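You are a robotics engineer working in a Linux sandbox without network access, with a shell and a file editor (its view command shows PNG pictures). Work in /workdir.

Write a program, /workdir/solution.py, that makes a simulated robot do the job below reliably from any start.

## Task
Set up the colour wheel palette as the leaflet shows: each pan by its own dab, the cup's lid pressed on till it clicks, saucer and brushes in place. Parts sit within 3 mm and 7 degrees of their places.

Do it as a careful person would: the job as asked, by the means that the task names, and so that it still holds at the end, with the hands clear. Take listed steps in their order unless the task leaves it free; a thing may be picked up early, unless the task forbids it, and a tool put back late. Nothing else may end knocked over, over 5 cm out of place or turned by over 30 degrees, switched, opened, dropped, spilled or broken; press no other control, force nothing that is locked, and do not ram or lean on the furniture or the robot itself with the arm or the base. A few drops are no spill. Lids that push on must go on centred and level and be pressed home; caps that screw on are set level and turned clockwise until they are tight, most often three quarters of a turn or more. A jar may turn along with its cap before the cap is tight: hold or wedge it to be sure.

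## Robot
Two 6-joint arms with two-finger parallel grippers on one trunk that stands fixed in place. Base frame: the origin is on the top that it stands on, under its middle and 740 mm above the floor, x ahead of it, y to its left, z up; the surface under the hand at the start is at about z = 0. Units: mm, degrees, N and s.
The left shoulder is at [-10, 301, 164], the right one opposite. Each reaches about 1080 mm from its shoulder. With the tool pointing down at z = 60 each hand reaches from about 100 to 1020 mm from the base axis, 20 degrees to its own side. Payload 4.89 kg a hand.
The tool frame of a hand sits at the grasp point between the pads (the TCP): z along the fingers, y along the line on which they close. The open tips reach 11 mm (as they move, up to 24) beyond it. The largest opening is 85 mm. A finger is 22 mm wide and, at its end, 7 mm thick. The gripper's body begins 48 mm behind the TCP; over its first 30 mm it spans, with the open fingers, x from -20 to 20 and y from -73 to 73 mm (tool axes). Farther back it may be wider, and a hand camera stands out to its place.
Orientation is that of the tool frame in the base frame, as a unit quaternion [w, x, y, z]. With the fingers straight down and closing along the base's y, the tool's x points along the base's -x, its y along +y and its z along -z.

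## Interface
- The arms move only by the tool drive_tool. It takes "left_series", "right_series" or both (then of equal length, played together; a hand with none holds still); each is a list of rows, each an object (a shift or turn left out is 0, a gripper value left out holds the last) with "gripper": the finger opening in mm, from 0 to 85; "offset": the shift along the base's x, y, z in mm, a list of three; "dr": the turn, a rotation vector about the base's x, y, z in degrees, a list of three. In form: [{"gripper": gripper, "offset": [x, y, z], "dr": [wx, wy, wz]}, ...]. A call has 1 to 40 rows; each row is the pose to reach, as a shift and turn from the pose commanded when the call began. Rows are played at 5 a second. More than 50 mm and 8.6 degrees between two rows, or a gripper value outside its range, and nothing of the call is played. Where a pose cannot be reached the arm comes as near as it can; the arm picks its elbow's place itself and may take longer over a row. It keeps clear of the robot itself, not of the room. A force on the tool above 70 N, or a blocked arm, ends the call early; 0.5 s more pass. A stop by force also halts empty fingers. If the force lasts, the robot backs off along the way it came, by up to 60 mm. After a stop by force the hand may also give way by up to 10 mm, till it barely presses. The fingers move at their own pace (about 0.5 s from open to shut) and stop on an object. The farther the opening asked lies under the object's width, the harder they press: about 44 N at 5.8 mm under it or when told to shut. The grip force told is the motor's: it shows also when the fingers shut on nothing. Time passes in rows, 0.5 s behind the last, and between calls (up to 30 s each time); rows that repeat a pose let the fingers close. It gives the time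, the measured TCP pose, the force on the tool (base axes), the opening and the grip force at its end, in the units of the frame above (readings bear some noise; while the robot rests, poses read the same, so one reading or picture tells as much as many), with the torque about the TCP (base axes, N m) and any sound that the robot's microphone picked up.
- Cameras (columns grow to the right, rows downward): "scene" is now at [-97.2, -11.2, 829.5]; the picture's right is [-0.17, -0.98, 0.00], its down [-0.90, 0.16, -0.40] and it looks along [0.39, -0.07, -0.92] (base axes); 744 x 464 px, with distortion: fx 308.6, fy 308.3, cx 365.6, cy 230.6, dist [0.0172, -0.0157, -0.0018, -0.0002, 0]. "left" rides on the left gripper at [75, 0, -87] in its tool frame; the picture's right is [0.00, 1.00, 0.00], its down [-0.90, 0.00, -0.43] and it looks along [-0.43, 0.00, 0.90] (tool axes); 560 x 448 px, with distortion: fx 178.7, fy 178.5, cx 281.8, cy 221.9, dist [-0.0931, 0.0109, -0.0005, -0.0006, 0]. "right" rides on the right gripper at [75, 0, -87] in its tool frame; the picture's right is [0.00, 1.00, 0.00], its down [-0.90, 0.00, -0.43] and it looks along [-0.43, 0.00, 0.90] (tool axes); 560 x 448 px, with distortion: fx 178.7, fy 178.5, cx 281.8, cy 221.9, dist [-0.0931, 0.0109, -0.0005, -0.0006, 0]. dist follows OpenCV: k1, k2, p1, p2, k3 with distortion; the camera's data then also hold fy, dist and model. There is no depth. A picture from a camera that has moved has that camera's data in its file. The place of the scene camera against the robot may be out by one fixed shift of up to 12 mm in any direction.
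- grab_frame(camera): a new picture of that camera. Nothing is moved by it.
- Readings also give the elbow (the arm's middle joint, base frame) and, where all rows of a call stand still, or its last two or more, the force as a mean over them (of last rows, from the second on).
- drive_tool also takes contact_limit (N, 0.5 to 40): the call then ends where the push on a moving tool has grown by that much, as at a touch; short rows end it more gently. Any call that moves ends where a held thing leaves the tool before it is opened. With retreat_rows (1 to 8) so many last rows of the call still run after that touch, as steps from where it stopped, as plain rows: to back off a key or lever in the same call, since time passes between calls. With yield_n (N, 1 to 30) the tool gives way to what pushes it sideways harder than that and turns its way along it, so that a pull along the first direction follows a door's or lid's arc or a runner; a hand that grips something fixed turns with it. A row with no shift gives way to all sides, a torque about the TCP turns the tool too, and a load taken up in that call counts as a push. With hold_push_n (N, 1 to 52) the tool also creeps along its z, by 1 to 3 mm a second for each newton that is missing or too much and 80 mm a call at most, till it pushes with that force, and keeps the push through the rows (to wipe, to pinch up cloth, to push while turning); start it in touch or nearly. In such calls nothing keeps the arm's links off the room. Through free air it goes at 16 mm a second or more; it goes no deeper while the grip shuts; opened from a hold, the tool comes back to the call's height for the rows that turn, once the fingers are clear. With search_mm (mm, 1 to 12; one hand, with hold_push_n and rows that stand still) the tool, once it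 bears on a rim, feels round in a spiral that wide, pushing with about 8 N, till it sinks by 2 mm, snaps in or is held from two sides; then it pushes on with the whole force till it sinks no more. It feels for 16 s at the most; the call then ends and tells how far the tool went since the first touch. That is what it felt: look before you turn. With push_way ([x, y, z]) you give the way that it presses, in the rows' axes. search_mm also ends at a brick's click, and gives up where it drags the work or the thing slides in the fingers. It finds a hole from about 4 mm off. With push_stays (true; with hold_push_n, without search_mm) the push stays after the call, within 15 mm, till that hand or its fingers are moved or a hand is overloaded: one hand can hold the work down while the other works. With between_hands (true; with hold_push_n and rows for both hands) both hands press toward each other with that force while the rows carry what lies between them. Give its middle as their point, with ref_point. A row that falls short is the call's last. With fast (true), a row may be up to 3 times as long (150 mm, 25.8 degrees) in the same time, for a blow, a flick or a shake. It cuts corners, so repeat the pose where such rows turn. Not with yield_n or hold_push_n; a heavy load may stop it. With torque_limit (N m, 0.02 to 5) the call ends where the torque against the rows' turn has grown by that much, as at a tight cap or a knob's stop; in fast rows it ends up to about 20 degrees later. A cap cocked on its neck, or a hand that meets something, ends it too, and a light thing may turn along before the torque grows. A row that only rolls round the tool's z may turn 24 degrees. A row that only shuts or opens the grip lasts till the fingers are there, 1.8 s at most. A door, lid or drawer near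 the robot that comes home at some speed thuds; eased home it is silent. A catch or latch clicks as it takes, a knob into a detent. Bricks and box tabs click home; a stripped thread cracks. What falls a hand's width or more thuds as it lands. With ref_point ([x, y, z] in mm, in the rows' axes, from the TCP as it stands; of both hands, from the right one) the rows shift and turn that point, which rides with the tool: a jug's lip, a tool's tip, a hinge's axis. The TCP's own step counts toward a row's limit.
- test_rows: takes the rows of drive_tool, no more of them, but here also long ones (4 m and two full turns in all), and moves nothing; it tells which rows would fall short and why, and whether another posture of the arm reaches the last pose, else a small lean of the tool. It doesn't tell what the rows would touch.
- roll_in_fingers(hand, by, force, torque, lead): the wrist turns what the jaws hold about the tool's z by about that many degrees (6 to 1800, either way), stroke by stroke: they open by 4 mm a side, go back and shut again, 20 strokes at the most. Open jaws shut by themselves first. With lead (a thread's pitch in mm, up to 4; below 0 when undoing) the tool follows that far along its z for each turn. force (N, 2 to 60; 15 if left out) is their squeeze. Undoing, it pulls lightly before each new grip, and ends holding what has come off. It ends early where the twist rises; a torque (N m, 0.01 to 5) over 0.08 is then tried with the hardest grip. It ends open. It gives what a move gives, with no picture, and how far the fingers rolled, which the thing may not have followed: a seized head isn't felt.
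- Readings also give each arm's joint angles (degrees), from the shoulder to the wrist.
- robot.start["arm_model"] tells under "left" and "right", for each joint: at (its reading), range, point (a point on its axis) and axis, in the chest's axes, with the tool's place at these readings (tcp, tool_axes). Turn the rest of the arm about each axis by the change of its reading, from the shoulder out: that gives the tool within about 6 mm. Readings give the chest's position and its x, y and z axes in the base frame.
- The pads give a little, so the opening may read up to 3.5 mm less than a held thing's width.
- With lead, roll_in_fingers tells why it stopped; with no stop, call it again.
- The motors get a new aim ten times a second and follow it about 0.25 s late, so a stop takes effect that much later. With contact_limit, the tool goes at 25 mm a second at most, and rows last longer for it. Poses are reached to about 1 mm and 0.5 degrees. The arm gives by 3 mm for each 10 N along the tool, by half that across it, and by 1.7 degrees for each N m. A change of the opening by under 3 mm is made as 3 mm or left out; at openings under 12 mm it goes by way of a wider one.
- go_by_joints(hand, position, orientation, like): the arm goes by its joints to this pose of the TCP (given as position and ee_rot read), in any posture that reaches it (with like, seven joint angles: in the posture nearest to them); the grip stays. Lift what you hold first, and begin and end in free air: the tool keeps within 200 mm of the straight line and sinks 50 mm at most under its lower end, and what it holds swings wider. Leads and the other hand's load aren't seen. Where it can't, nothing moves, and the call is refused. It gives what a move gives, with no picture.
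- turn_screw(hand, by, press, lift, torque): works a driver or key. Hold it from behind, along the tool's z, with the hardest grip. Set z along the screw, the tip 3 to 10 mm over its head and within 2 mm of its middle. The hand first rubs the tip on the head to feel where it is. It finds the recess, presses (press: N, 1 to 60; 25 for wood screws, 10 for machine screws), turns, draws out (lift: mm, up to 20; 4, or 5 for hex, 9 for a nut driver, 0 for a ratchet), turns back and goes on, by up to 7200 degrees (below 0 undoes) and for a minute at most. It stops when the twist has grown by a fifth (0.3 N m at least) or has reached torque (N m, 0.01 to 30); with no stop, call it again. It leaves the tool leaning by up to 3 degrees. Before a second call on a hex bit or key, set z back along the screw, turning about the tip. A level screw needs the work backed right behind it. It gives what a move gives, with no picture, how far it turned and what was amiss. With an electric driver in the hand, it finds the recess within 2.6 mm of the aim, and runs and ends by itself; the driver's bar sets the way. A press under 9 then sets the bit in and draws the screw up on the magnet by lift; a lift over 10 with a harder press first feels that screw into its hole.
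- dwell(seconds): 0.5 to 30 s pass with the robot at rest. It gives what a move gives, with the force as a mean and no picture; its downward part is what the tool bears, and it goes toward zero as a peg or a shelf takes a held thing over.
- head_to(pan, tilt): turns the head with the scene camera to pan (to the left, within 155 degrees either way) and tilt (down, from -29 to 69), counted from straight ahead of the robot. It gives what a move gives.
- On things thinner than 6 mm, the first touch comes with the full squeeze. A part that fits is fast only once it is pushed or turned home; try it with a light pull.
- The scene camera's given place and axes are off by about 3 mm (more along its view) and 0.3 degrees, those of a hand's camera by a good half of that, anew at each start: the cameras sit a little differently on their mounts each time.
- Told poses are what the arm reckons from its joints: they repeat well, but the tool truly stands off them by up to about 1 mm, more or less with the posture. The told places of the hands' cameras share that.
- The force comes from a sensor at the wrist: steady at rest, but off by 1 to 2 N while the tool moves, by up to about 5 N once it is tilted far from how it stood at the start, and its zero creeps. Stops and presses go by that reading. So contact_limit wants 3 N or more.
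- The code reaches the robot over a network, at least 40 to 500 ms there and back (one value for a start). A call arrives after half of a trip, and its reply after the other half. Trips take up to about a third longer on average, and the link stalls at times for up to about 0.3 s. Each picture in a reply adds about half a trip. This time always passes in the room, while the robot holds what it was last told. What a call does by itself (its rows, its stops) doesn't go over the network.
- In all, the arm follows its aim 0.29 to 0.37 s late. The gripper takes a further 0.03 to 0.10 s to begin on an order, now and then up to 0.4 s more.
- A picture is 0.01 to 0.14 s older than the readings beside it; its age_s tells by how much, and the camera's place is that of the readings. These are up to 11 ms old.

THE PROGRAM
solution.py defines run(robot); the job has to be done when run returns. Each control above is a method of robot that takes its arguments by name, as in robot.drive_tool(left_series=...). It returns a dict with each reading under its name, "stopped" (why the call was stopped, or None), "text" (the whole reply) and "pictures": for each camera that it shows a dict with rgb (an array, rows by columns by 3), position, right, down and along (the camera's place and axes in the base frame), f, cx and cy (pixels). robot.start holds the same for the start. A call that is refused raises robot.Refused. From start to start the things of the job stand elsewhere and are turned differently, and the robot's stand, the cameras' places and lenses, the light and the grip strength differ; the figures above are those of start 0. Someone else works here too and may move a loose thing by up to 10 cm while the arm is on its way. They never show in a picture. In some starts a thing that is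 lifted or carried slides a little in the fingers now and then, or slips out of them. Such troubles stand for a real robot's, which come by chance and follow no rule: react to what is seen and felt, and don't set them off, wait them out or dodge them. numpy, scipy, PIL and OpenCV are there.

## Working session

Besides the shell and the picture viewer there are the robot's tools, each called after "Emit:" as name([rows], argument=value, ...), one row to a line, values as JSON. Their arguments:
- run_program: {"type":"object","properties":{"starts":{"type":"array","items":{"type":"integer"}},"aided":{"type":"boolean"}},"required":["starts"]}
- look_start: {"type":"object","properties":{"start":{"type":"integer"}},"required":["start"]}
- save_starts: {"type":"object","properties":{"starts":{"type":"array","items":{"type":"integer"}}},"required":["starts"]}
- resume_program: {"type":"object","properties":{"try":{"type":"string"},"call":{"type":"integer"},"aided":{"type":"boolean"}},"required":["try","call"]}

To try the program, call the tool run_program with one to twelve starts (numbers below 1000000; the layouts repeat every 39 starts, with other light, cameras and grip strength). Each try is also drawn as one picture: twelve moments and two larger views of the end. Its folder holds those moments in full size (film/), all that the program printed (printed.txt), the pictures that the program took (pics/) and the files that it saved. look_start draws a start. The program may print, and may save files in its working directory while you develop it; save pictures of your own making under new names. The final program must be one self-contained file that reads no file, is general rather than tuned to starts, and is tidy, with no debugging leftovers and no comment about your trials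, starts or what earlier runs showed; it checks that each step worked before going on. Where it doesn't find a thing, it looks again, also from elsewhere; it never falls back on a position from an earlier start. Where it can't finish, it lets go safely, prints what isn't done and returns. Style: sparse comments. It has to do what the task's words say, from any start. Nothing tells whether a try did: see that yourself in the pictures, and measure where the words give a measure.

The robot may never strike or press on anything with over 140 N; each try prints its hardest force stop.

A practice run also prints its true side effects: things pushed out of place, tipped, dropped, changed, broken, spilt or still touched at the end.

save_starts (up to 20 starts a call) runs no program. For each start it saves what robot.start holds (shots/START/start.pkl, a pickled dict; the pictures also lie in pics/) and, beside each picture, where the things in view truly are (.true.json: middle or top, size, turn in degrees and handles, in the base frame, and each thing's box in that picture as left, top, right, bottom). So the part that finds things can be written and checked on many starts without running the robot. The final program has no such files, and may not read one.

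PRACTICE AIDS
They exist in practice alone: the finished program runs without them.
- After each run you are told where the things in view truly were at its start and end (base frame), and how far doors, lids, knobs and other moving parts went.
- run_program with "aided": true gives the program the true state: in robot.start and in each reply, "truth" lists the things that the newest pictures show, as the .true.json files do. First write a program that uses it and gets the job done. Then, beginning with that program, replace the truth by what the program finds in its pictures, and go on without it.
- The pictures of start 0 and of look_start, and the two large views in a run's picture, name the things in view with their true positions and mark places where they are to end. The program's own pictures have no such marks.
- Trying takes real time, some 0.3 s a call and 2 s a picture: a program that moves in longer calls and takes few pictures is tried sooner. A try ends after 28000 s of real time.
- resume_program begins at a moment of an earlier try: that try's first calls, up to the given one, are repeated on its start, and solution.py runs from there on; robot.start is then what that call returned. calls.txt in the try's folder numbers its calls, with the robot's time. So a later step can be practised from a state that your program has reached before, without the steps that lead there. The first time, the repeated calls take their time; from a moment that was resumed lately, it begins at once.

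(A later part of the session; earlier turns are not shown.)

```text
24, 25, 26, 27, 28, 29, 30 (row 19: joint 6 at its end (1 is at the shoulder); short by 4.0 mm and 109.0 degrees; another posture of the arm reaches the last pose) 46 [31. 33. 33. 33. 35. 40. 44. 49. 59. 61. 50. 39.] [ 211. -486.   96. -204.   12.   27.]
   TEST right hand would fall short: row 20, 21, 22, 23, 24, 25, 26, 27, 28, 29, 30 (row 20: joint 6 at its end (1 is at the shoulder); short by 3.0 mm and 106.0 degrees; another posture of the arm reaches the last pose) 46 [22. 19. 15. 15. 14. 17. 16. 14. 26. 35. 48. 39.] [ 211. -486.   96. -204.   12.   27.]
TROUBLE no clear way [array([ 211., -486.,   96.])]
   TEST right hand would fall short: row 20, 21, 22, 23, 24, 25, 26, 27, 28, 29, 30 (row 20: joint 6 at its end (1 is at the shoulder); short by 2.0 mm and 106.0 degrees; another posture of the arm reaches the last pose) 46 [22. 27. 44. 45. 42. 42. 46. 53. 52. 49. 37. 41.] [ 216. -488.   93. -204.   14.   32.]
   TEST right hand would fall short: row 21, 22, 23, 24, 25, 26, 27, 28, 29, 30 (row 21: joint 6 at its end (1 is at the shoulder); short by 5.0 mm and 99.0 degrees; another posture of the arm reaches the last pose) 46 [22. 20. 26. 24. 21. 13.  9.  8. 26. 40. 36. 41.] [ 216. -488.   93. -204.   14.   32.]
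   TEST right hand would fall short: row 21, 22, 23, 24, 25, 26, 27, 28, 29, 30 (row 21: the arm would meet the robot's body; short by 3.0 mm and 113.0 degrees; another posture of the arm reaches the last pose) 46 [22. 19. 15. 14. 14. 15. 10.  8. 22. 34. 45. 41.] [ 216. -488.   93. -204.   14.   32.]
   TEST right hand would fall short: row 20, 21, 22, 23, 24, 25, 26, 27, 28, 29, 30 (row 20: the arm would meet the robot's body; short by 4.0 mm and 145.0 degrees; another posture of the arm reaches the last pose) 46 [18. 22. 22. 18. 13.  7.  4. 15. 27. 41. 36. 41.] [ 216. -488.   93. -204.   14.   32.]
TROUBLE no clear way [array([ 216., -488.,   93.])]
brown paint pan [ 173. -469.   14.] 0 (np.float64(9.1), (35, 270, 0.0, 16, 0)) 12.4 129.1
   None
yellow paint pan [ 268. -303.   14.] 0 (np.float64(14.6), (5, 0, 0, 0, 0)) 4.6 137.3
   None
purple paint pan [ 268. -371.   14.] 0 (np.float64(4.0), (10, 0, 0, 0, 0)) 1.9 143.1
   None
beige paint pan [ 282. -474.   14.] 0 (np.float64(9.6), (0, 0, 0, 0, 12)) 4.2 150.7
   None
wash brush [ 343. -383.   76.] 0 (np.float64(9.7), -30) 3.7 158.7
   None
quill brush [ 343. -445.   76.] 0 (np.float64(9.7), -30) 2.3 164.6
   None
glazed saucer [ 342. -331.   15.] 0 (np.float64(5.2), -45) 2.6 171.2
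   None

start 9: the program ran to its end; ended at 160 s after 159 calls; force stops 0; side effects: none; picture: runs/011_start9/film.png
truly, at the start (base frame, mm): colour wheel palette middle [244.0, -31.0, 18.0], turned 13.0 degrees; blue paint pan middle [180.0, 366.0, 14.0], turned -101.0 degrees; orange paint pan middle [223.0, 282.0, 14.0], turned -35.0 degrees; black paint pan middle [222.0, 203.0, 14.0], turned 98.0 degrees; green paint pan middle [275.0, 370.0, 14.0], turned -11.0 degrees; pink paint pan middle [277.0, 302.0, 14.0], turned 0.0 degrees; grey paint pan middle [283.0, 255.0, 14.0], turned 5.0 degrees; red paint pan middle [174.0, -221.0, 12.0], turned -29.0 degrees; teal paint pan middle [174.0, -344.0, 12.0], turned 39.0 degrees; brown paint pan middle [185.0, -405.0, 14.0], turned 53.0 degrees; yellow paint pan middle [338.0, -264.0, 14.0], turned -45.0 degrees; purple paint pan middle [271.0, -325.0, 14.0], turned 107.0 degrees; beige paint pan middle [288.0, -439.0, 11.0], turned -59.0 degrees; wash brush middle [362.0, -332.0, 76.0], turned -90.0 degrees; quill brush middle [362.0, -394.0, 76.0], turned -90.0 degrees; water cup middle [359.0, 271.0, 28.0], turned -16.0 degrees
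truly, at the end (base frame, mm): colour wheel palette middle [244.0, -31.0, 18.0], turned 13.0 degrees; blue paint pan middle [180.0, 366.0, 14.0], turned -101.0 degrees; orange paint pan middle [223.0, 282.0, 14.0], turned -35.0 degrees; black paint pan middle [222.0, 203.0, 14.0], turned 98.0 degrees; green paint pan middle [275.0, 370.0, 14.0], turned -11.0 degrees; pink paint pan middle [277.0, 302.0, 14.0], turned 0.0 degrees; grey paint pan middle [283.0, 255.0, 14.0], turned 5.0 degrees; red paint pan middle [174.0, -221.0, 12.0], turned -29.0 degrees; teal paint pan middle [174.0, -344.0, 12.0], turned 39.0 degrees; brown paint pan middle [185.0, -405.0, 14.0], turned 53.0 degrees; yellow paint pan middle [338.0, -264.0, 14.0], turned -45.0 degrees; purple paint pan middle [271.0, -325.0, 14.0], turned 107.0 degrees; beige paint pan middle [288.0, -439.0, 11.0], turned -59.0 degrees; wash brush middle [362.0, -332.0, 76.0], turned -90.0 degrees; quill brush middle [362.0, -394.0, 76.0], turned -90.0 degrees; water cup middle [359.0, 271.0, 28.0], turned -16.0 degrees
03.  14.] 0 (np.float64(14.4), (0, 0, 0, 0, 0)) 3.0 45.8
   None
green paint pan [275. 370.  14.] 0 (np.float64(9.3), (-10, 180, 0, 0, 0)) 4.5 52.3
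   None
pink paint pan [277. 302.  14.] 0 (np.float64(11.1), (5, 0, 0, 0, 0)) 7.9 62.2
   None
grey paint pan [283. 255.  14.] 0 (np.float64(10.7), (0, 0, 0, 0, 0)) 2.7 67.0
   None
water cup [359. 271.  28.] 0 (np.float64(33.3), 0) 2.0 71.8
   None
   TEST right hand would fall short: row 23, 24, 25, 26, 27, 28, 29, 30 (row 23: joint 6 at its end (1 is at the shoulder); short by 5.0 mm and 82.0 degrees; another posture of the arm reaches the last pose) 46 [53. 53. 52. 51. 50. 50. 51. 53. 53. 54. 55. 56.] [ 177. -215.  106. -119.   -4.    2.]
TROUBLE no clear way [array([ 177., -215.,  106.])]
red paint pan [ 174. -221.   12.] 14 (np.float64(9.6), (5, 90, 0.0, 0, 0)) 5.1 98.3
   None
   TEST right hand would fall short: row 25 (row 25: the arm would meet the robot's body; short by 3.0 mm and 245.0 degrees; another posture of the arm reaches the last pose) 34 [31. 28. 26. 25. 24. 24. 25. 27. 30. 33. 37. 41.] [ 201. -322.   98. -141.  -16.   19.]
TROUBLE no clear way [array([ 201., -322.,   98.])]
   TEST right hand would fall short: row 25 (row 25: the arm would meet the robot's body; short by 2.0 mm and 185.0 degrees; another posture of the arm reaches the last pose) 34 [41. 39. 37. 37. 37. 38. 40. 42. 45. 49. 51. 50.] [ 206. -318.   95. -141.  -19.   23.]
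TROUBLE no clear way [array([ 206., -318.,   95.])]
teal paint pan [ 174. -344.   12.] 14 (np.float64(9.5), (30, 0, 0, 0, 0)) 7.3 105.6
   None
   TEST right hand would fall short: row 25 (row 25: joint 6 at its end (1 is at the shoulder); short by 1.0 mm and 41.0 degrees; another posture of the arm reaches the last pose) 34 [37. 38. 37. 37. 37. 37. 37. 37. 38. 39. 28. 16.] [ 226. -374.   97. -143.  -18.   24.]
TROUBLE no clear way [array([ 226., -374.,   97.])]
brown paint pan [ 185. -405.   14.] 0 (np.float64(7.1), (30, 0, 10, -16, 0)) 3.1 110.9
   None
yellow paint pan [ 338. -264.   14.] 0 (np.float64(14.4), (0, 0, 0, 0, 0)) 4.1 117.8
   None
purple paint pan [ 271. -325.   14.] 0 (np.float64(12.8), (5, 270, 0.0, 0, 0)) 3.8 124.1
   None
beige paint pan [ 288. -439.   11.] 11 (np.float64(10.7), (-10, 180, 0, 0, 0)) 5.9 133.0
   None
wash brush [ 362. -332.   76.] 0 (np.float64(9.7), -30) 6.2 142.3
   None
quill brush [ 362. -394.   76.] 0 (np.float64(9.7), -30) 1.4 147.1
   None
glazed saucer [ 409. -270.   14.] 13 (np.float64(19.5), 0) 3.0 152.7
   None

start 10: the program ran to its end; ended at 165 s after 158 calls; force stops 0; side effects: none; picture: runs/011_start10/film.png
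truly, at the start (base frame, mm): colour wheel palette middle [318.0, -27.0, 18.0], turned -89.0 degrees; blue paint pan middle [226.0, 383.0, 14.0], turned -165.0 degrees; orange paint pan middle [237.0, 289.0, 14.0], turned -164.0 degrees; black paint pan middle [215.0, 219.0, 14.0], turned 8.0 degrees; green paint pan middle [278.0, 366.0, 14.0], turned -149.0 degrees; pink paint pan middle [349.0, 328.0, 14.0], turned 173.0 degrees; grey paint pan middle [328.0, 245.0, 14.0], turned 33.0 degrees; red paint pan middle [214.0, -224.0, 14.0], turned -173.0 degrees; teal paint pan middle [172.0, -350.0, 11.0], turned -100.0 degrees; brown paint pan middle [214.0, -420.0, 14.0], turned 89.0 degrees; yellow paint pan middle [310.0, -237.0, 14.0], turned 93.0 degrees; purple paint pan middle [307.0, -298.0, 14.0], turned -148.0 degrees; beige paint pan middle [288.0, -417.0, 14.0], turned -142.0 degrees; wash brush middle [362.0, -332.0, 76.0], turned -90.0 degrees; quill brush middle [362.0, -394.0, 76.0], turned -90.0 degrees; water cup middle [415.0, 257.0, 26.0], turned -4.0 degrees
truly, at the end (base frame, mm): colour wheel palette middle [318.0, -27.0, 18.0], turned -89.0 degrees; blue paint pan middle [226.0, 383.0, 14.0], turned -165.0 degrees; orange paint pan middle [237.0, 289.0, 14.0], turned -164.0 degrees; black paint pan middle [215.0, 219.0, 14.0], turned 8.0 degrees; green paint pan middle [278.0, 366.0, 14.0], turned -149.0 degrees; pink paint pan middle [349.0, 328.0, 14.0], turned 173.0 degrees; grey paint pan middle [328.0, 245.0, 14.0], turned 33.0 degrees; red paint pan middle [214.0, -224.0, 14.0], turned -173.0 degrees; teal paint pan middle [172.0, -350.0, 11.0], turned -100.0 degrees; brown paint pan middle [214.0, -420.0, 14.0], turned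 89.0 degrees; yellow paint pan middle [310.0, -237.0, 14.0], turned 93.0 degrees; purple paint pan middle [307.0, -298.0, 14.0], turned -148.0 degrees; beige paint pan middle [288.0, -417.0, 14.0], turned -142.0 degrees; wash brush middle [362.0, -332.0, 76.0], turned -90.0 degrees; quill brush middle [362.0, -394.0, 76.0], turned -90.0 degrees; water cup middle [415.0, 257.0, 26.0], turned -4.0 degrees
. 105.  34.   9.]
TROUBLE no clear way [array([238., 337.,  93.])]
blue paint pan [226. 383.  14.] 0 (np.float64(10.6), (35, 90, 0.0, 0, 0)) 6.8 28.3
   None
orange paint pan [237. 289.  14.] 0 (np.float64(14.9), (-10, 0, 0, 0, 0)) 6.1 36.9
   None
black paint pan [215. 219.  14.] 0 (np.float64(14.6), (-5, 180, 0, 0, 0)) 2.0 41.9
   None
   TEST left hand would fall short: row 19, 20, 21, 22, 23, 24, 25, 26, 27, 28, 29, 30 (row 19: joint 6 at its end (1 is at the shoulder); short by 4.0 mm and 177.0 degrees; another posture of the arm reaches the last pose) 34 [35. 40. 45. 51. 64. 64. 64. 60. 59. 59. 61. 61.] [285. 354. 108. 121.   9.   5.]
TROUBLE no clear way [array([285., 354., 108.])]
green paint pan [278. 366.  14.] 0 (np.float64(13.4), (10, 90, 0.0, 0, 0)) 6.0 49.9
   None
   TEST left hand would fall short: row 24, 25, 26, 27, 28, 29, 30 (row 24: joint 6 at its end (1 is at the shoulder); short by 2.0 mm and 62.0 degrees; another posture of the arm reaches the last pose) 34 [60. 60. 60. 60. 60. 59. 59. 59. 59. 59. 59. 45.] [349. 328. 108. 173.   0.  -0.]
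TROUBLE no clear way [array([349., 328., 108.])]
pink paint pan [349. 328.  14.] 0 (np.float64(14.4), (0, 180, 0, 0, 0)) 5.0 57.9
   None
grey paint pan [328. 245.  14.] 0 (np.float64(14.4), (0, 0, 0, 0, 0)) 2.7 63.7
   None
water cup [415. 257.  26.] 11 (np.float64(26.1), 0) 2.4 69.3
   None
   TEST right hand would fall short: row 25, 26, 27, 28 (row 25: joint 6 at its end (1 is at the shoulder); short by 3.0 mm and 95.0 degrees; another posture of the arm reaches the last pose) 46 [55. 54. 54. 53. 52. 52. 51. 51. 50. 50. 51. 54.] [ 213. -217.  108.  -83.   -5.   -1.]
TROUBLE no clear way [array([ 213., -217.,  108.])]
red paint pan [ 214. -224.   14.] 0 (np.float64(15.4), (5, 270, 0.0, 0, 0)) 5.5 96.0
   None
teal paint pan [ 172. -350.   11.] 17 (np.float64(1.6), (60, 180, 0, 0, 0)) 5.4 103.8
   None
brown paint pan [ 214. -420.   14.] 0 (np.float64(12.1), (25, 270, 0.0, 0, 0)) 5.6 111.2
   None
yellow paint pan [ 310. -237.   14.] 0 (np.float64(14.4), (0, 0, 0, 0, 0)) 6.4 120.3
   None
purple paint pan [ 307. -298.   14.] 0 (np.float64(14.8), (0, 90, 0.0, 0, 0)) 6.2 129.1
   None
beige paint pan [ 288. -417.   14.] 0 (np.float64(7.5), (10, 180, 0, 0, 0)) 6.1 137.7
   None
wash brush [ 362. -332.   76.] 0 (np.float64(9.7), -30) 4.4 144.8
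   None
quill brush [ 362. -394.   76.] 0 (np.float64(9.7), -30) 1.8 149.8
   None
glazed saucer [ 376. -266.   15.] 0 (np.float64(16.1), 30) 4.2 156.5
   None

start 12: the program ran to its end; ended at 135 s after 157 calls; force stops 0; side effects: none; picture: runs/011_start12/film.png
truly, at the start (base frame, mm): colour wheel palette middle [310.0, -110.0, 18.0], turned 99.0 degrees; blue paint pan middle [201.0, 274.0, 14.0], turned 42.0 degrees; orange paint pan middle [217.0, 180.0, 14.0], turned 2.0 degrees; black paint pan middle [217.0, 112.0, 14.0], turned 12.0 degrees; green paint pan middle [265.0, 292.0, 12.0], turned 10.0 degrees; pink paint pan middle [287.0, 180.0, 14.0], turned -1.0 degrees; grey paint pan middle [287.0, 112.0, 14.0], turned 4.0 degrees; red paint pan middle [186.0, -360.0, 14.0], turned 132.0 degrees; teal paint pan middle [232.0, -438.0, 14.0], turned 158.0 degrees; brown paint pan middle [175.0, -535.0, 8.0], turned -21.0 degrees; yellow paint pan middle [286.0, -318.0, 14.0], turned 138.0 degrees; purple paint pan middle [305.0, -414.0, 14.0], turned -8.0 degrees; beige paint pan middle [313.0, -521.0, 14.0], turned -58.0 degrees; wash brush middle [362.0, -432.0, 76.0], turned -90.0 degrees; quill brush middle [362.0, -494.0, 76.0], turned -90.0 degrees; water cup middle [372.0, 122.0, 28.0], turned 16.0 degrees
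truly, at the end (base frame, mm): colour wheel palette middle [310.0, -110.0, 18.0], turned 99.0 degrees; blue paint pan middle [201.0, 274.0, 14.0], turned 42.0 degrees; orange paint pan middle [217.0, 180.0, 14.0], turned 2.0 degrees; black paint pan middle [217.0, 112.0, 14.0], turned 12.0 degrees; green paint pan middle [265.0, 292.0, 12.0], turned 10.0 degrees; pink paint pan middle [287.0, 180.0, 14.0], turned -1.0 degrees; grey paint pan middle [287.0, 112.0, 14.0], turned 4.0 degrees; red paint pan middle [186.0, -360.0, 14.0], turned 132.0 degrees; teal paint pan middle [232.0, -438.0, 14.0], turned 158.0 degrees; brown paint pan middle [175.0, -535.0, 8.0], turned -21.0 degrees; yellow paint pan middle [286.0, -318.0, 14.0], turned 138.0 degrees; purple paint pan middle [305.0, -414.0, 14.0], turned -8.0 degrees; beige paint pan middle [313.0, -521.0, 14.0], turned -58.0 degrees; wash brush middle [362.0, -432.0, 76.0], turned -90.0 degrees; quill brush middle [362.0, -494.0, 76.0], turned -90.0 degrees; water cup middle [372.0, 122.0, 28.0], turned 16.0 degrees
int pan [265. 292.  12.] 21 (np.float64(8.4), (-15, 90, 0.0, 0, 0)) 3.8 40.1
   None
pink paint pan [287. 180.  14.] 0 (np.float64(14.4), (0, 0, 0, 0, 0)) 5.4 47.6
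   None
grey paint pan [287. 112.  14.] 0 (np.float64(14.4), (0, 0, 0, 0, 0)) 1.5 51.5
   None
water cup [372. 122.  28.] 0 (np.float64(20.1), 0) 1.5 55.2
   None
   TEST right hand would fall short: row 22, 23, 24, 25, 26, 27, 28, 29, 30 (row 22: joint 6 at its end (1 is at the shoulder); short by 7.0 mm and 106.0 degrees; another posture of the arm reaches the last pose) 46 [44. 43. 42. 40. 39. 39. 39. 42. 48. 43. 42. 41.] [ 212. -337.   99. -138.  -17.   19.]
TROUBLE no clear way [array([ 212., -337.,   99.])]
red paint pan [ 186. -360.   14.] 0 (np.float64(9.4), (25, 270, 0.0, 0, 0)) 5.6 79.2
   None
teal paint pan [ 232. -438.   14.] 0 (np.float64(11.4), (25, 180, 0, 0, 0)) 5.3 86.0
   None
brown paint pan [ 175. -535.    8.] 0 (np.float64(5.4), (-25, 180, 0, 0, 0)) 7.4 95.3
   None
   TEST right hand would fall short: row 17, 18, 19, 20, 21, 22, 23, 24, 25, 26, 27, 28, 29, 30 (row 17: joint 6 at its end (1 is at the shoulder); short by 4.0 mm and 165.0 degrees; another posture of the arm reaches the last pose) 34 [34. 31. 27. 26. 22. 25. 32. 40. 45. 43. 42. 50.] [ 291. -323.  109.  138.    3.    4.]
   TEST right hand would fall short: row 16, 17, 18, 19, 20, 21, 22, 23, 24, 25, 26, 27, 28, 29, 30 (row 16: joint 6 at its end (1 is at the shoulder); short by 7.0 mm and 163.0 degrees; another posture of the arm reaches the last pose) 34 [26. 24. 23. 23. 26. 28. 35. 46. 52. 51. 54. 50.] [ 291. -323.  109.  138.    3.    4.]
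   TEST right hand would fall short: row 17, 18, 19, 20, 21, 22, 23, 24, 25, 26, 27, 28, 29, 30 (row 17: joint 6 at its end (1 is at the shoulder); short by 6.0 mm and 157.0 degrees; another posture of the arm reaches the last pose) 34 [27. 25. 21. 21. 21. 26. 29. 38. 44. 42. 41. 50.] [ 291. -323.  109.  138.    3.    4.]
TROUBLE no clear way [array([ 291., -323.,  109.])]
yellow paint pan [ 286. -318.   14.] 0 (np.float64(14.6), (5, 180, 0, 0, 0)) 9.2 103.5
   None
purple paint pan [ 305. -414.   14.] 0 (np.float64(1.7), (0, 0, 0, 0, 0)) 2.3 108.2
   None
beige paint pan [ 313. -521.   14.] 0 (np.float64(12.3), (-5, 90, 0.0, 0, 0)) 2.5 112.8
   None
wash brush [ 362. -432.   76.] 0 (np.float64(9.7), -30) 4.1 118.6
   None
quill brush [ 362. -494.   76.] 0 (np.float64(9.7), -30) 2.7 122.5
   None
glazed saucer [ 389. -372.   15.] 0 (np.float64(12.6), 15) 2.9 127.9
   None

start 19: the program ran to its end; ended at 143 s after 164 calls; force stops 0; side effects: none; picture: runs/011_start19/film.png
truly, at the start (base frame, mm): colour wheel palette middle [233.0, -28.0, 18.0], turned 4.0 degrees; blue paint pan middle [211.0, 273.0, 14.0], turned 33.0 degrees; orange paint pan middle [171.0, 225.0, 11.0], turned -96.0 degrees; black paint pan middle [175.0, 167.0, 13.0], turned -145.0 degrees; green paint pan middle [299.0, 286.0, 14.0], turned 155.0 degrees; pink paint pan middle [269.0, 216.0, 14.0], turned -80.0 degrees; grey paint pan middle [287.0, 162.0, 14.0], turned 4.0 degrees; red paint pan middle [166.0, -279.0, 11.0], turned 86.0 degrees; teal paint pan middle [197.0, -382.0, 14.0], turned -24.0 degrees; brown paint pan middle [220.0, -471.0, 14.0], turned 66.0 degrees; yellow paint pan middle [283.0, -270.0, 14.0], turned 44.0 degrees; purple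 paint pan middle [278.0, -353.0, 14.0], turned 147.0 degrees; beige paint pan middle [388.0, -487.0, 11.0], turned -19.0 degrees; wash brush middle [362.0, -382.0, 76.0], turned -90.0 degrees; quill brush middle [362.0, -444.0, 76.0], turned -90.0 degrees; water cup middle [362.0, 162.0, 28.0], turned -90.0 degrees
truly, at the end (base frame, mm): colour wheel palette middle [233.0, -28.0, 18.0], turned 4.0 degrees; blue paint pan middle [211.0, 273.0, 14.0], turned 33.0 degrees; orange paint pan middle [171.0, 225.0, 11.0], turned -96.0 degrees; black paint pan middle [175.0, 167.0, 13.0], turned -145.0 degrees; green paint pan middle [299.0, 286.0, 14.0], turned 155.0 degrees; pink paint pan middle [218.0, 176.0, 14.0], turned -72.0 degrees; grey paint pan middle [287.0, 162.0, 14.0], turned 4.0 degrees; red paint pan middle [166.0, -279.0, 11.0], turned 86.0 degrees; teal paint pan middle [197.0, -382.0, 14.0], turned -24.0 degrees; brown paint pan middle [220.0, -471.0, 14.0], turned 66.0 degrees; yellow paint pan middle [283.0, -270.0, 14.0], turned 44.0 degrees; purple paint pan middle [278.0, -353.0, 14.0], turned 147.0 degrees; beige paint pan middle [388.0, -487.0, 11.0], turned -19.0 degrees; wash brush middle [362.0, -382.0, 76.0], turned -90.0 degrees; quill brush middle [362.0, -444.0, 76.0], turned -90.0 degrees; water cup middle [362.0, 162.0, 28.0], turned -90.0 degrees
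 24, 25, 26, 27, 28, 29, 30 (row 21: joint 6 at its end (1 is at the shoulder); short by 3.0 mm and 89.0 degrees; another posture of the arm reaches the last pose) 46 [22. 18. 12. 11. 10. 10. 13. 16. 19. 24. 35. 41.] [ 240. -480.  107. -204.    6.   14.]
   TEST right hand would fall short: row 21, 22, 23, 24, 25, 26, 27, 28, 29, 30 (row 21: joint 6 at its end (1 is at the shoulder); short by 4.0 mm and 85.0 degrees; another posture of the arm reaches the last pose) 46 [19. 16. 12. 12. 12. 14. 20. 24. 29. 33. 43. 41.] [ 240. -480.  107. -204.    6.   14.]
TROUBLE no clear way [array([ 240., -480.,  107.])]
   TEST right hand would fall short: row 21, 22, 23, 24, 25, 26, 27, 28, 29, 30 (row 21: joint 6 at its end (1 is at the shoulder); short by 2.0 mm and 91.0 degrees; another posture of the arm reaches the last pose) 46 [33. 31. 30. 29. 31. 32. 29. 28. 34. 42. 51. 48.] [ 246. -482.  102. -204.    8.   18.]
   TEST right hand would fall short: row 21, 22, 23, 24, 25, 26, 27, 28, 29, 30 (row 21: joint 6 at its end (1 is at the shoulder); short by 4.0 mm and 90.0 degrees; another posture of the arm reaches the last pose) 46 [30. 27. 22. 21. 21. 22. 15. 12. 13. 19. 42. 48.] [ 246. -482.  102. -204.    8.   18.]
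   TEST right hand would fall short: row 21, 22, 23, 24, 25, 26, 27, 28, 29, 30 (row 21: joint 6 at its end (1 is at the shoulder); short by 3.0 mm and 87.0 degrees; another posture of the arm reaches the last pose) 46 [30. 28. 26. 27. 28. 28. 24. 26. 33. 42. 51. 48.] [ 246. -482.  102. -204.    8.   18.]
   TEST right hand would fall short: row 21, 22, 23, 24, 25, 26, 27, 28, 29, 30 (row 21: joint 6 at its end (1 is at the shoulder); short by 2.0 mm and 93.0 degrees; another posture of the arm reaches the last pose) 46 [27. 22. 20. 19. 19. 17. 11.  9. 11. 30. 42. 48.] [ 246. -482.  102. -204.    8.   18.]
TROUBLE no clear way [array([ 246., -482.,  102.])]
brown paint pan [ 220. -471.   14.] 0 (np.float64(10.3), (20, 270, 0.0, 0, 0)) 8.9 94.3
   None
yellow paint pan [ 283. -270.   14.] 0 (np.float64(14.4), (0, 0, 0, 0, 0)) 5.2 101.1
   None
purple paint pan [ 278. -353.   14.] 0 (np.float64(10.3), (10, 180, 0, 0, 0)) 4.7 106.9
   None
beige paint pan [ 388. -487.   11.] 24 (np.float64(9.3), (-5, 180, 0, 0, 0)) 7.7 117.2
   None
wash brush [ 362. -382.   76.] 0 (np.float64(9.7), -30) 7.0 126.9
   None
quill brush [ 362. -444.   76.] 0 (np.float64(9.7), -30) 1.3 130.7
   None
glazed saucer [ 390. -320.   15.] 0 (np.float64(14.2), 15) 3.4 136.2
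   None

start 20: the program ran to its end; ended at 148 s after 170 calls; force stops 0; side effects: none; picture: runs/011_start20/film.png
truly, at the start (base frame, mm): colour wheel palette middle [312.0, -1.0, 18.0], turned -88.0 degrees; blue paint pan middle [236.0, 374.0, 14.0], turned -129.0 degrees; orange paint pan middle [200.0, 268.0, 14.0], turned -102.0 degrees; black paint pan middle [202.0, 197.0, 14.0], turned 74.0 degrees; green paint pan middle [287.0, 348.0, 14.0], turned -13.0 degrees; pink paint pan middle [303.0, 293.0, 14.0], turned -123.0 degrees; grey paint pan middle [275.0, 222.0, 14.0], turned -45.0 degrees; red paint pan middle [199.0, -227.0, 14.0], turned 15.0 degrees; teal paint pan middle [188.0, -281.0, 14.0], turned -175.0 degrees; brown paint pan middle [213.0, -426.0, 11.0], turned -119.0 degrees; yellow paint pan middle [295.0, -211.0, 12.0], turned -13.0 degrees; purple paint pan middle [267.0, -330.0, 14.0], turned -78.0 degrees; beige paint pan middle [279.0, -419.0, 14.0], turned -74.0 degrees; wash brush middle [347.0, -356.0, 76.0], turned -107.0 degrees; quill brush middle [329.0, -416.0, 76.0], turned -107.0 degrees; water cup middle [378.0, 250.0, 28.0], turned -42.0 degrees
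truly, at the end (base frame, mm): colour wheel palette middle [312.0, -1.0, 18.0], turned -88.0 degrees; blue paint pan middle [236.0, 374.0, 14.0], turned -129.0 degrees; orange paint pan middle [200.0, 268.0, 14.0], turned -102.0 degrees; black paint pan middle [202.0, 197.0, 14.0], turned 74.0 degrees; green paint pan middle [287.0, 348.0, 14.0], turned -13.0 degrees; pink paint pan middle [303.0, 293.0, 14.0], turned -123.0 degrees; grey paint pan middle [275.0, 222.0, 14.0], turned -45.0 degrees; red paint pan middle [199.0, -227.0, 14.0], turned 15.0 degrees; teal paint pan middle [188.0, -281.0, 14.0], turned -175.0 degrees; brown paint pan middle [213.0, -426.0, 11.0], turned -119.0 degrees; yellow paint pan middle [295.0, -211.0, 12.0], turned -13.0 degrees; purple paint pan middle [267.0, -330.0, 14.0], turned -78.0 degrees; beige paint pan middle [279.0, -419.0, 14.0], turned -74.0 degrees; wash brush middle [347.0, -356.0, 76.0], turned -107.0 degrees; quill brush middle [329.0, -416.0, 76.0], turned -107.0 degrees; water cup middle [378.0, 250.0, 28.0], turned -42.0 degrees
int 6 at its end (1 is at the shoulder); short by 2.0 mm and 157.0 degrees; another posture of the arm reaches the last pose) 46 [23. 27. 30. 33. 37. 40. 42. 44. 46. 48. 51. 54.] [ 347. -356.  221.   15.    0.   -0.]
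   TEST right hand would fall short: row 27 (row 27: joint 6 at its end (1 is at the shoulder); short by 2.0 mm and 157.0 degrees; another posture of the arm reaches the last pose) 46 [23. 27. 30. 33. 37. 40. 42. 44. 46. 48. 51. 54.] [ 347. -356.  221.   15.    0.   -0.]
TROUBLE no clear way [array([ 347., -356.,  221.])]
   TEST right hand would fall short: row 27, 28, 29 (row 27: joint 6 at its end (1 is at the shoulder); short by 2.0 mm and 157.0 degrees; another posture of the arm reaches the last pose) 46 [28. 31. 34. 37. 39. 41. 42. 44. 46. 48. 51. 54.] [ 347. -356.  221.   30.    0.   -0.]
   TEST right hand would fall short: row 27, 28, 29 (row 27: joint 6 at its end (1 is at the shoulder); short by 2.0 mm and 157.0 degrees; another posture of the arm reaches the last pose) 46 [28. 31. 34. 37. 40. 40. 42. 44. 46. 48. 51. 54.] [ 347. -356.  221.   30.    0.   -0.]
   TEST right hand would fall short: row 27, 28, 29 (row 27: joint 6 at its end (1 is at the shoulder); short by 2.0 mm and 157.0 degrees; another posture of the arm reaches the last pose) 46 [28. 31. 34. 37. 40. 40. 42. 44. 46. 48. 51. 54.] [ 347. -356.  221.   30.    0.   -0.]
TROUBLE no clear way [array([ 347., -356.,  221.])]
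   TEST right hand would fall short: row 26, 27, 28, 29, 30 (row 26: joint 6 at its end (1 is at the shoulder); short by 2.0 mm and 157.0 degrees; another posture of the arm reaches the last pose) 46 [32. 35. 38. 38. 39. 40. 42. 44. 46. 48. 51. 54.] [ 347. -356.  221.   45.    0.   -0.]
   TEST right hand would fall short: row 26, 27, 28, 29, 30 (row 26: joint 6 at its end (1 is at the shoulder); short by 2.0 mm and 157.0 degrees; another posture of the arm reaches the last pose) 46 [32. 35. 37. 38. 38. 40. 42. 44. 46. 48. 51. 54.] [ 347. -356.  221.   45.    0.   -0.]
   TEST right hand would fall short: row 26, 27, 28, 29, 30 (row 26: joint 6 at its end (1 is at the shoulder); short by 2.0 mm and 157.0 degrees; another posture of the arm reaches the last pose) 46 [32. 35. 37. 38. 38. 40. 42. 44. 46. 48. 51. 54.] [ 347. -356.  221.   45.    0.   -0.]
TROUBLE no clear way [array([ 347., -356.,  221.])]
wash brush [ 347. -356.   76.] 0 (np.float64(18.6), -60) 10.9 134.8
   None
quill brush [ 329. -416.   76.] 0 (np.float64(11.3), 15) 2.9 140.8
   None

start 23: the program ran to its end; ended at 180 s after 164 calls; force stops 0; side effects: none; picture: runs/011_start23/film.png
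truly, at the start (base frame, mm): colour wheel palette middle [311.0, -19.0, 18.0], turned -90.0 degrees; blue paint pan middle [195.0, 349.0, 14.0], turned -71.0 degrees; orange paint pan middle [203.0, 284.0, 14.0], turned -68.0 degrees; black paint pan middle [175.0, 221.0, 12.0], turned -22.0 degrees; green paint pan middle [284.0, 363.0, 14.0], turned -148.0 degrees; pink paint pan middle [258.0, 273.0, 14.0], turned 133.0 degrees; grey paint pan middle [286.0, 200.0, 14.0], turned 0.0 degrees; red paint pan middle [204.0, -218.0, 14.0], turned 59.0 degrees; yellow paint pan middle [267.0, -241.0, 14.0], turned 109.0 degrees; purple paint pan middle [315.0, -313.0, 14.0], turned 146.0 degrees; beige paint pan middle [321.0, -428.0, 13.0], turned 52.0 degrees; wash brush middle [362.0, -332.0, 76.0], turned -90.0 degrees; quill brush middle [362.0, -394.0, 76.0], turned -90.0 degrees; water cup middle [349.0, 216.0, 28.0], turned 13.0 degrees; glazed saucer middle [410.0, -282.0, 14.0], turned 95.0 degrees; splash lid middle [401.0, 365.0, 10.0], turned -11.0 degrees
truly, at the end (base frame, mm): colour wheel palette middle [311.0, -19.0, 18.0], turned -90.0 degrees; orange paint pan middle [203.0, 284.0, 14.0], turned -68.0 degrees; black paint pan middle [175.0, 221.0, 12.0], turned -22.0 degrees; green paint pan middle [284.0, 363.0, 14.0], turned -148.0 degrees; pink paint pan middle [258.0, 273.0, 14.0], turned 133.0 degrees; grey paint pan middle [286.0, 200.0, 14.0], turned 0.0 degrees; red paint pan middle [204.0, -218.0, 14.0], turned 59.0 degrees; teal paint pan middle [217.0, -320.0, 14.0], turned -12.0 degrees; brown paint pan middle [217.0, -371.0, 14.0], turned 162.0 degrees; yellow paint pan middle [267.0, -241.0, 14.0], turned 109.0 degrees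; purple paint pan middle [315.0, -313.0, 14.0], turned 146.0 degrees; beige paint pan middle [321.0, -428.0, 13.0], turned 52.0 degrees; wash brush middle [362.0, -332.0, 76.0], turned -90.0 degrees; quill brush middle [362.0, -394.0, 76.0], turned -90.0 degrees; water cup middle [349.0, 216.0, 28.0], turned 13.0 degrees; glazed saucer middle [410.0, -282.0, 14.0], turned 95.0 degrees
TROUBLE no clear way [array([209., 310.,  97.])]
blue paint pan [195. 349.  14.] 0 (np.float64(11.5), (30, 0, 0, 0, 0)) 6.2 29.5
   None
   TEST left hand would fall short: row 25 (row 25: joint 6 at its end (1 is at the shoulder); short by 1.0 mm and 45.0 degrees; another posture of the arm reaches the last pose) 34 [51. 51. 52. 53. 53. 55. 55. 55. 56. 58. 61. 62.] [211. 264. 108. 112.  14.   6.]
TROUBLE no clear way [array([211., 264., 108.])]
orange paint pan [203. 284.  14.] 0 (np.float64(12.2), (15, 0, 0, 0, 0)) 3.9 35.3
   None
black paint pan [175. 221.  12.] 14 (np.float64(12.9), (10, 0, 0, 0, 0)) 3.3 41.8
   None
green paint pan [284. 363.  14.] 0 (np.float64(15.7), (-10, 270, 0.0, 0, 0)) 6.1 50.8
   None
pink paint pan [258. 273.  14.] 0 (np.float64(14.6), (-5, 0, 0, 0, 0)) 4.5 57.9
   None
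grey paint pan [286. 200.  14.] 0 (np.float64(14.4), (0, 0, 0, 0, 0)) 7.3 66.5
   None
water cup [349. 216.  28.] 0 (np.float64(32.8), 0) 2.7 72.0
   None
splash lid [401. 365.  10.] 9 (np.float64(9.2), 0) 3.7 78.0
   None
   TEST right hand would fall short: row 23, 24, 25, 26, 27, 28, 29, 30 (row 23: joint 6 at its end (1 is at the shoulder); short by 3.0 mm and 89.0 degrees; another posture of the arm reaches the last pose) 34 [54. 53. 52. 52. 51. 51. 51. 50. 51. 51. 52. 53.] [ 208. -212.  109. -121.   -4.    3.]
TROUBLE no clear way [array([ 208., -212.,  109.])]
red paint pan [ 204. -218.   14.] 0 (np.float64(14.6), (5, 0, 0, 0, 0)) 6.9 106.5
   None
yellow paint pan [ 267. -241.   14.] 0 (np.float64(14.4), (0, 0, 0, 0, 0)) 3.5 113.0
   None
purple paint pan [ 315. -313.   14.] 0 (np.float64(12.0), (-5, 180, 0, 0, 0)) 6.2 122.3
   None
beige paint pan [ 321. -428.   13.] 18 (np.float64(3.5), (0, 0, 0, 0, 0)) 4.3 129.8
   None
wash brush [ 362. -332.   76.] 0 (np.float64(9.7), -30) 4.6 137.5
   None
quill brush [ 362. -394.   76.] 0 (np.float64(9.7), -30) 2.0 142.8
   None
glazed saucer [ 410. -282.   14.] 12 (np.float64(19.0), 0) 2.3 148.7
   None
teal paint pan [ 217. -320.   14.] 0 (np.float64(9.4), (-20, 270, 0.0, 0, 0)) 7.3 159.6
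   None
   TEST right hand would fall short: row 3 (row 3: the arm would meet the robot's body; short by 18.0 mm and 0.0 degrees; no clear posture reaches the last pose from here; it does with the tool turned by [-13.0, -7.0, 3.0] degrees about t 34 [8. 8. 2.] [ 220. -372.   40. -198.    5.   14.]
   no reach 2.1 (-15, 0, 0, 0, 0)
brown paint pan [ 217. -371.   14.] 0 (np.float64(9.7), (-30, 90, 0.0, 0, 0)) 9.4 173.2
   None

start 27: the program ran to its end; ended at 150 s after 143 calls; force stops 0; side effects: none; picture: runs/011_start27/film.png
truly, at the start (base frame, mm): colour wheel palette middle [302.0, -20.0, 18.0], turned -90.0 degrees; blue paint pan middle [212.0, 394.0, 14.0], turned 140.0 degrees; orange paint pan middle [212.0, 294.0, 14.0], turned -5.0 degrees; black paint pan middle [181.0, 205.0, 14.0], turned -53.0 degrees; green paint pan middle [330.0, 319.0, 14.0], turned 88.0 degrees; pink paint pan middle [282.0, 285.0, 14.0], turned -8.0 degrees; grey paint pan middle [251.0, 211.0, 14.0], turned 69.0 degrees; red paint pan middle [184.0, -244.0, 14.0], turned 19.0 degrees; teal paint pan middle [189.0, -298.0, 14.0], turned 178.0 degrees; brown paint pan middle [179.0, -421.0, 14.0], turned -150.0 degrees; yellow paint pan middle [244.0, -211.0, 13.0], turned -160.0 degrees; purple paint pan middle [287.0, -320.0, 14.0], turned -9.0 degrees; beige paint pan middle [326.0, -438.0, 11.0], turned 171.0 degrees; wash brush middle [362.0, -332.0, 76.0], turned -90.0 degrees; quill brush middle [362.0, -394.0, 76.0], turned -90.0 degrees; water cup middle [367.0, 186.0, 28.0], turned -99.0 degrees
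truly, at the end (base frame, mm): colour wheel palette middle [302.0, -20.0, 18.0], turned -90.0 degrees; blue paint pan middle [212.0, 394.0, 14.0], turned 140.0 degrees; orange paint pan middle [212.0, 294.0, 14.0], turned -5.0 degrees; black paint pan middle [181.0, 205.0, 14.0], turned -53.0 degrees; green paint pan middle [330.0, 319.0, 14.0], turned 88.0 degrees; pink paint pan middle [282.0, 285.0, 14.0], turned -8.0 degrees; grey paint pan middle [251.0, 211.0, 14.0], turned 69.0 degrees; red paint pan middle [184.0, -244.0, 14.0], turned 19.0 degrees; teal paint pan middle [189.0, -298.0, 14.0], turned 178.0 degrees; brown paint pan middle [179.0, -421.0, 14.0], turned -150.0 degrees; yellow paint pan middle [244.0, -211.0, 13.0], turned -160.0 degrees; purple paint pan middle [256.0, -268.0, 14.0], turned -15.0 degrees; beige paint pan middle [326.0, -438.0, 11.0], turned 171.0 degrees; wash brush middle [362.0, -332.0, 76.0], turned -90.0 degrees; quill brush middle [362.0, -394.0, 76.0], turned -90.0 degrees; water cup middle [367.0, 186.0, 28.0], turned -99.0 degrees
   TEST left hand would fall short: row 22, 23, 24, 25, 26, 27, 28, 29, 30 (row 22: joint 6 at its end (1 is at the shoulder); short by 10.0 mm and 102.0 degrees; another posture of the arm reaches the last pose) 34 [59. 58. 57. 58. 56. 53. 53. 54. 59. 54. 52. 51.] [239. 371. 100. 140.  16.  19.]
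TROUBLE no clear way [array([239., 371., 100.])]
blue paint pan [212. 394.  14.] 0 (np.float64(11.4), (25, 180, 0, 0, 0)) 6.6 27.4
   None
orange paint pan [212. 294.  14.] 0 (np.float64(11.4), (25, 0, 0, 0, 0)) 2.8 32.9
   None
black paint pan [181. 205.  14.] 0 (np.float64(14.6), (-5, 180, 0, 0, 0)) 5.8 40.7
   None
green paint pan [330. 319.  14.] 0 (np.float64(14.4), (0, 0, 0, 0, 0)) 3.1 46.2
   None
pink paint pan [282. 285.  14.] 0 (np.float64(12.9), (0, 0, 0, 0, 0)) 4.3 53.0
   None
grey paint pan [251. 211.  14.] 0 (np.float64(14.4), (0, 0, 0, 0, 0)) 3.6 59.6
   None
water cup [367. 186.  28.] 0 (np.float64(13.3), -45) 4.1 67.0
   None
red paint pan [ 184. -244.   14.] 0 (np.float64(12.4), (15, 0, 0, 0, 0)) 6.3 95.3
   None
teal paint pan [ 189. -298.   14.] 0 (np.float64(12.1), (-25, 90, 0.0, 0, 0)) 5.5 102.7
   None
brown paint pan [ 179. -421.   14.] 19 (np.float64(6.9), (30, 180, 10, -16, 0)) 7.1 110.6
   None
yellow paint pan [ 244. -211.   13.] 23 (np.float64(14.1), (0, 90, 0.0, 0, 0)) 4.5 117.3
   None
purple paint pan [ 287. -320.   14.] 0 (np.float64(14.6), (5, 0, 0, 0, 0)) 5.6 124.7
   None
moved near [256.0, -268.0, 14.0]
beige paint pan [ 326. -438.   11.] 18 (np.float64(12.4), (-5, 270, 0.0, 0, 0)) 5.6 132.1
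   None
wash brush [ 362. -332.   76.] 0 (np.float64(9.7), -30) 5.7 139.8
   None
quill brush [ 362. -394.   76.] 0 (np.float64(9.7), -30) 1.9 144.4
   None

start 29: the program ran to its end; ended at 162 s after 158 calls; force stops 0; side effects: none; picture: runs/011_start29/film.png
truly, at the start (base frame, mm): colour wheel palette middle [300.0, -27.0, 18.0], turned -95.0 degrees; blue paint pan middle [229.0, 393.0, 12.0], turned 3.0 degrees; orange paint pan middle [199.0, 294.0, 14.0], turned -79.0 degrees; black paint pan middle [217.0, 212.0, 14.0], turned 12.0 degrees; green paint pan middle [269.0, 319.0, 14.0], turned -170.0 degrees; pink paint pan middle [279.0, 253.0, 14.0], turned 51.0 degrees; grey paint pan middle [281.0, 190.0, 14.0], turned 62.0 degrees; red paint pan middle [179.0, -231.0, 13.0], turned -155.0 degrees; teal paint pan middle [171.0, -337.0, 11.0], turned -93.0 degrees; brown paint pan middle [181.0, -435.0, 12.0], turned -72.0 degrees; yellow paint pan middle [302.0, -250.0, 14.0], turned 71.0 degrees; purple paint pan middle [324.0, -308.0, 14.0], turned 75.0 degrees; beige paint pan middle [251.0, -437.0, 12.0], turned 115.0 degrees; wash brush middle [362.0, -332.0, 76.0], turned -90.0 degrees; quill brush middle [362.0, -394.0, 76.0], turned -90.0 degrees; water cup middle [366.0, 194.0, 28.0], turned 179.0 degrees
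truly, at the end (base frame, mm): colour wheel palette middle [300.0, -27.0, 18.0], turned -95.0 degrees; blue paint pan middle [229.0, 393.0, 12.0], turned 3.0 degrees; orange paint pan middle [199.0, 294.0, 14.0], turned -79.0 degrees; black paint pan middle [217.0, 212.0, 14.0], turned 12.0 degrees; green paint pan middle [269.0, 319.0, 14.0], turned -170.0 degrees; pink paint pan middle [279.0, 253.0, 14.0], turned 51.0 degrees; grey paint pan middle [281.0, 190.0, 14.0], turned 62.0 degrees; red paint pan middle [179.0, -231.0, 13.0], turned -155.0 degrees; teal paint pan middle [171.0, -337.0, 11.0], turned -93.0 degrees; brown paint pan middle [181.0, -435.0, 12.0], turned -72.0 degrees; yellow paint pan middle [302.0, -250.0, 14.0], turned 71.0 degrees; purple paint pan middle [352.0, -248.0, 14.0], turned 71.0 degrees; beige paint pan middle [251.0, -437.0, 12.0], turned 115.0 degrees; wash brush middle [362.0, -332.0, 76.0], turned -90.0 degrees; quill brush middle [362.0, -394.0, 76.0], turned -90.0 degrees; water cup middle [366.0, 194.0, 28.0], turned 179.0 degrees
.4), (0, 0, 0, 0, 0)) 2.6 55.7
   None
grey paint pan [281. 190.  14.] 0 (np.float64(14.4), (0, 0, 0, 0, 0)) 1.8 61.0
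   None
water cup [366. 194.  28.] 0 (np.float64(25.8), 0) 2.6 67.8
   None
red paint pan [ 179. -231.   13.] 18 (np.float64(11.3), (10, 180, 0, 0, 0)) 6.5 96.0
   None
   TEST right hand would fall short: row 27, 28, 29, 30 (row 27: joint 6 at its end (1 is at the shoulder); short by 4.0 mm and 29.0 degrees; another posture of the arm reaches the last pose) 34 [73. 71. 58. 49. 48. 56. 60. 64. 30. 17. 13. 12.] [ 206. -339.   96. -183.    1.   25.]
   TEST right hand would fall short: row 27, 28, 29, 30 (row 27: the arm would meet the robot's body; short by 4.0 mm and 130.0 degrees; another posture of the arm reaches the last pose) 34 [84. 75. 67. 59. 45. 40. 35. 31. 28. 16. 13. 12.] [ 206. -339.   96. -183.    1.   25.]
   TEST right hand would fall short: row 26, 27, 28, 29, 30 (row 26: joint 6 at its end (1 is at the shoulder); short by 2.0 mm and 33.0 degrees; another posture of the arm reaches the last pose) 34 [83. 82. 78. 71. 67. 58. 50. 42. 30. 17. 12. 12.] [ 206. -339.   96. -183.    1.   25.]
   TEST right hand would fall short: row 26, 27, 28, 29, 30 (row 26: joint 6 at its end (1 is at the shoulder); short by 4.0 mm and 34.0 degrees; another posture of the arm reaches the last pose) 34 [23. 21. 18. 22. 30. 42. 53. 31. 21. 15. 13. 12.] [ 206. -339.   96. -183.    1.   25.]
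   TEST right hand would fall short: row 26, 27, 28, 29, 30 (row 26: joint 6 at its end (1 is at the shoulder); short by 3.0 mm and 33.0 degrees; another posture of the arm reaches the last pose) 34 [52. 45. 36. 33. 37. 47. 55. 39. 23. 14. 13. 12.] [ 206. -339.   96. -183.    1.   25.]
TROUBLE no clear way [array([ 206., -339.,   96.])]
teal paint pan [ 171. -337.   11.] 19 (np.float64(7.5), (-35, 0, 0, 0, 0)) 10.9 106.2
   None
brown paint pan [ 181. -435.   12.] 13 (np.float64(9.2), (30, 90, 6.0, -16, 0)) 5.7 114.6
   None
yellow paint pan [ 302. -250.   14.] 0 (np.float64(14.4), (0, 0, 0, 0, 0)) 6.0 123.4
   None
purple paint pan [ 324. -308.   14.] 0 (np.float64(5.9), (-5, 270, 0.0, 0, 0)) 4.6 130.7
   None
moved near [352.0, -248.0, 14.0]
beige paint pan [ 251. -437.   12.] 12 (np.float64(11.0), (15, 270, 0.0, 0, 0)) 2.7 136.7
   None
wash brush [ 362. -332.   76.] 0 (np.float64(9.7), -30) 2.8 143.1
   None
quill brush [ 362. -394.   76.] 0 (np.float64(9.7), -30) 2.6 148.3
   None
glazed saucer [ 410. -277.   13.] 12 (np.float64(19.3), 0) 2.6 154.2
   None

start 32: the program ran to its end; ended at 203 s after 158 calls; force stops 0; side effects: none; picture: runs/011_start32/film.png
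truly, at the start (base frame, mm): colour wheel palette middle [302.0, -70.0, 18.0], turned -90.0 degrees; blue paint pan middle [188.0, 350.0, 13.0], turned 70.0 degrees; orange paint pan middle [210.0, 230.0, 14.0], turned -64.0 degrees; black paint pan middle [217.0, 173.0, 14.0], turned 12.0 degrees; green paint pan middle [265.0, 352.0, 13.0], turned 128.0 degrees; pink paint pan middle [334.0, 190.0, 14.0], turned -87.0 degrees; grey paint pan middle [287.0, 173.0, 14.0], turned 4.0 degrees; red paint pan middle [198.0, -316.0, 14.0], turned 35.0 degrees; teal paint pan middle [176.0, -375.0, 13.0], turned 150.0 degrees; brown paint pan middle [228.0, -470.0, 14.0], turned 36.0 degrees; yellow paint pan middle [281.0, -256.0, 12.0], turned 23.0 degrees; purple paint pan middle [299.0, -391.0, 14.0], turned 48.0 degrees; beige paint pan middle [318.0, -466.0, 14.0], turned 15.0 degrees; wash brush middle [362.0, -382.0, 76.0], turned -90.0 degrees; quill brush middle [362.0, -444.0, 76.0], turned -90.0 degrees; water cup middle [414.0, 140.0, 26.0], turned 71.0 degrees
truly, at the end (base frame, mm): colour wheel palette middle [302.0, -70.0, 18.0], turned -90.0 degrees; blue paint pan middle [188.0, 350.0, 13.0], turned 70.0 degrees; orange paint pan middle [210.0, 230.0, 14.0], turned -64.0 degrees; black paint pan middle [217.0, 173.0, 14.0], turned 12.0 degrees; green paint pan middle [265.0, 352.0, 13.0], turned 128.0 degrees; pink paint pan middle [334.0, 190.0, 14.0], turned -87.0 degrees; grey paint pan middle [287.0, 173.0, 14.0], turned 4.0 degrees; red paint pan middle [198.0, -316.0, 14.0], turned 35.0 degrees; teal paint pan middle [176.0, -375.0, 13.0], turned 150.0 degrees; brown paint pan middle [228.0, -470.0, 14.0], turned 36.0 degrees; yellow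 paint pan middle [281.0, -256.0, 12.0], turned 23.0 degrees; purple paint pan middle [299.0, -391.0, 14.0], turned 48.0 degrees; beige paint pan middle [318.0, -466.0, 14.0], turned 15.0 degrees; wash brush middle [362.0, -382.0, 76.0], turned -90.0 degrees; quill brush middle [362.0, -444.0, 76.0], turned -90.0 degrees; water cup middle [414.0, 140.0, 26.0], turned 71.0 degrees
(13.0), (0, 0, 0, 0, 0)) 5.5 52.6
   None
green paint pan [265. 352.  13.] 16 (np.float64(5.6), (-15, 90, 0.0, 0, 0)) 5.7 62.7
   None
pink paint pan [334. 190.  14.] 0 (np.float64(15.1), (0, 90, 0.0, 0, 0)) 6.3 72.4
   None
grey paint pan [287. 173.  14.] 0 (np.float64(14.4), (0, 0, 0, 0, 0)) 4.0 80.3
   None
water cup [414. 140.  26.] 11 (np.float64(10.0), -15) 3.1 86.7
   None
   TEST right hand would fall short: row 21, 22, 23, 24, 25, 26, 27, 28, 29, 30 (row 21: joint 6 at its end (1 is at the shoulder); short by 5.0 mm and 104.0 degrees; another posture of the arm reaches the last pose) 34 [51. 50. 50. 49. 49. 51. 56. 58. 55. 50. 48. 47.] [ 216. -304.  108. -145.   -9.   12.]
TROUBLE no clear way [array([ 216., -304.,  108.])]
red paint pan [ 198. -316.   14.] 0 (np.float64(7.1), (15, 0, 0, 0, 0)) 8.3 118.7
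   None
teal paint pan [ 176. -375.   13.] 16 (np.float64(4.3), (-30, 90, -6.0, -16, 0)) 9.8 130.5
   None
brown paint pan [ 228. -470.   14.] 0 (np.float64(11.5), (30, 0, 0, 0, 0)) 9.7 143.4
   None
yellow paint pan [ 281. -256.   12.] 15 (np.float64(7.5), (0, 90, 0.0, 0, 0)) 6.3 152.4
   None
   TEST right hand would fall short: row 22, 23, 24, 25, 26, 27, 28, 29, 30 (row 22: joint 6 at its end (1 is at the shoulder); short by 4.0 mm and 121.0 degrees; another posture of the arm reaches the last pose) 34 [51. 44. 37. 24. 20. 17. 16. 17. 18. 24. 15. 15.] [ 304. -386.  109. -132.   -4.    3.]
   TEST right hand would fall short: row 22, 23, 24, 25, 26, 27, 28, 29, 30 (row 22: joint 6 at its end (1 is at the shoulder); short by 2.0 mm and 128.0 degrees; another posture of the arm reaches the last pose) 34 [59. 47. 42. 36. 31. 23. 21. 21. 22. 28. 17. 15.] [ 304. -386.  109. -132.   -4.    3.]
   TEST right hand would fall short: row 22, 23, 24, 25, 26, 27, 28, 29, 30 (row 22: joint 6 at its end (1 is at the shoulder); short by 3.0 mm and 127.0 degrees; another posture of the arm reaches the last pose) 34 [59. 47. 42. 36. 31. 22. 20. 19. 20. 24. 15. 15.] [ 304. -386.  109. -132.   -4.    3.]
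TROUBLE no clear way [array([ 304., -386.,  109.])]
purple paint pan [ 299. -391.   14.] 0 (np.float64(3.6), (5, 0, 0, 0, 0)) 9.0 163.2
   None
beige paint pan [ 318. -466.   14.] 0 (np.float64(3.9), (-30, 90, 0.0, 0, 0)) 5.7 172.3
   None
wash brush [ 362. -382.   76.] 0 (np.float64(9.7), -30) 6.2 182.6
   None
quill brush [ 362. -444.   76.] 0 (np.float64(9.7), -30) 2.5 188.9
   None
glazed saucer [ 362. -315.   15.] 0 (np.float64(18.4), -45) 4.6 196.0
   None
```

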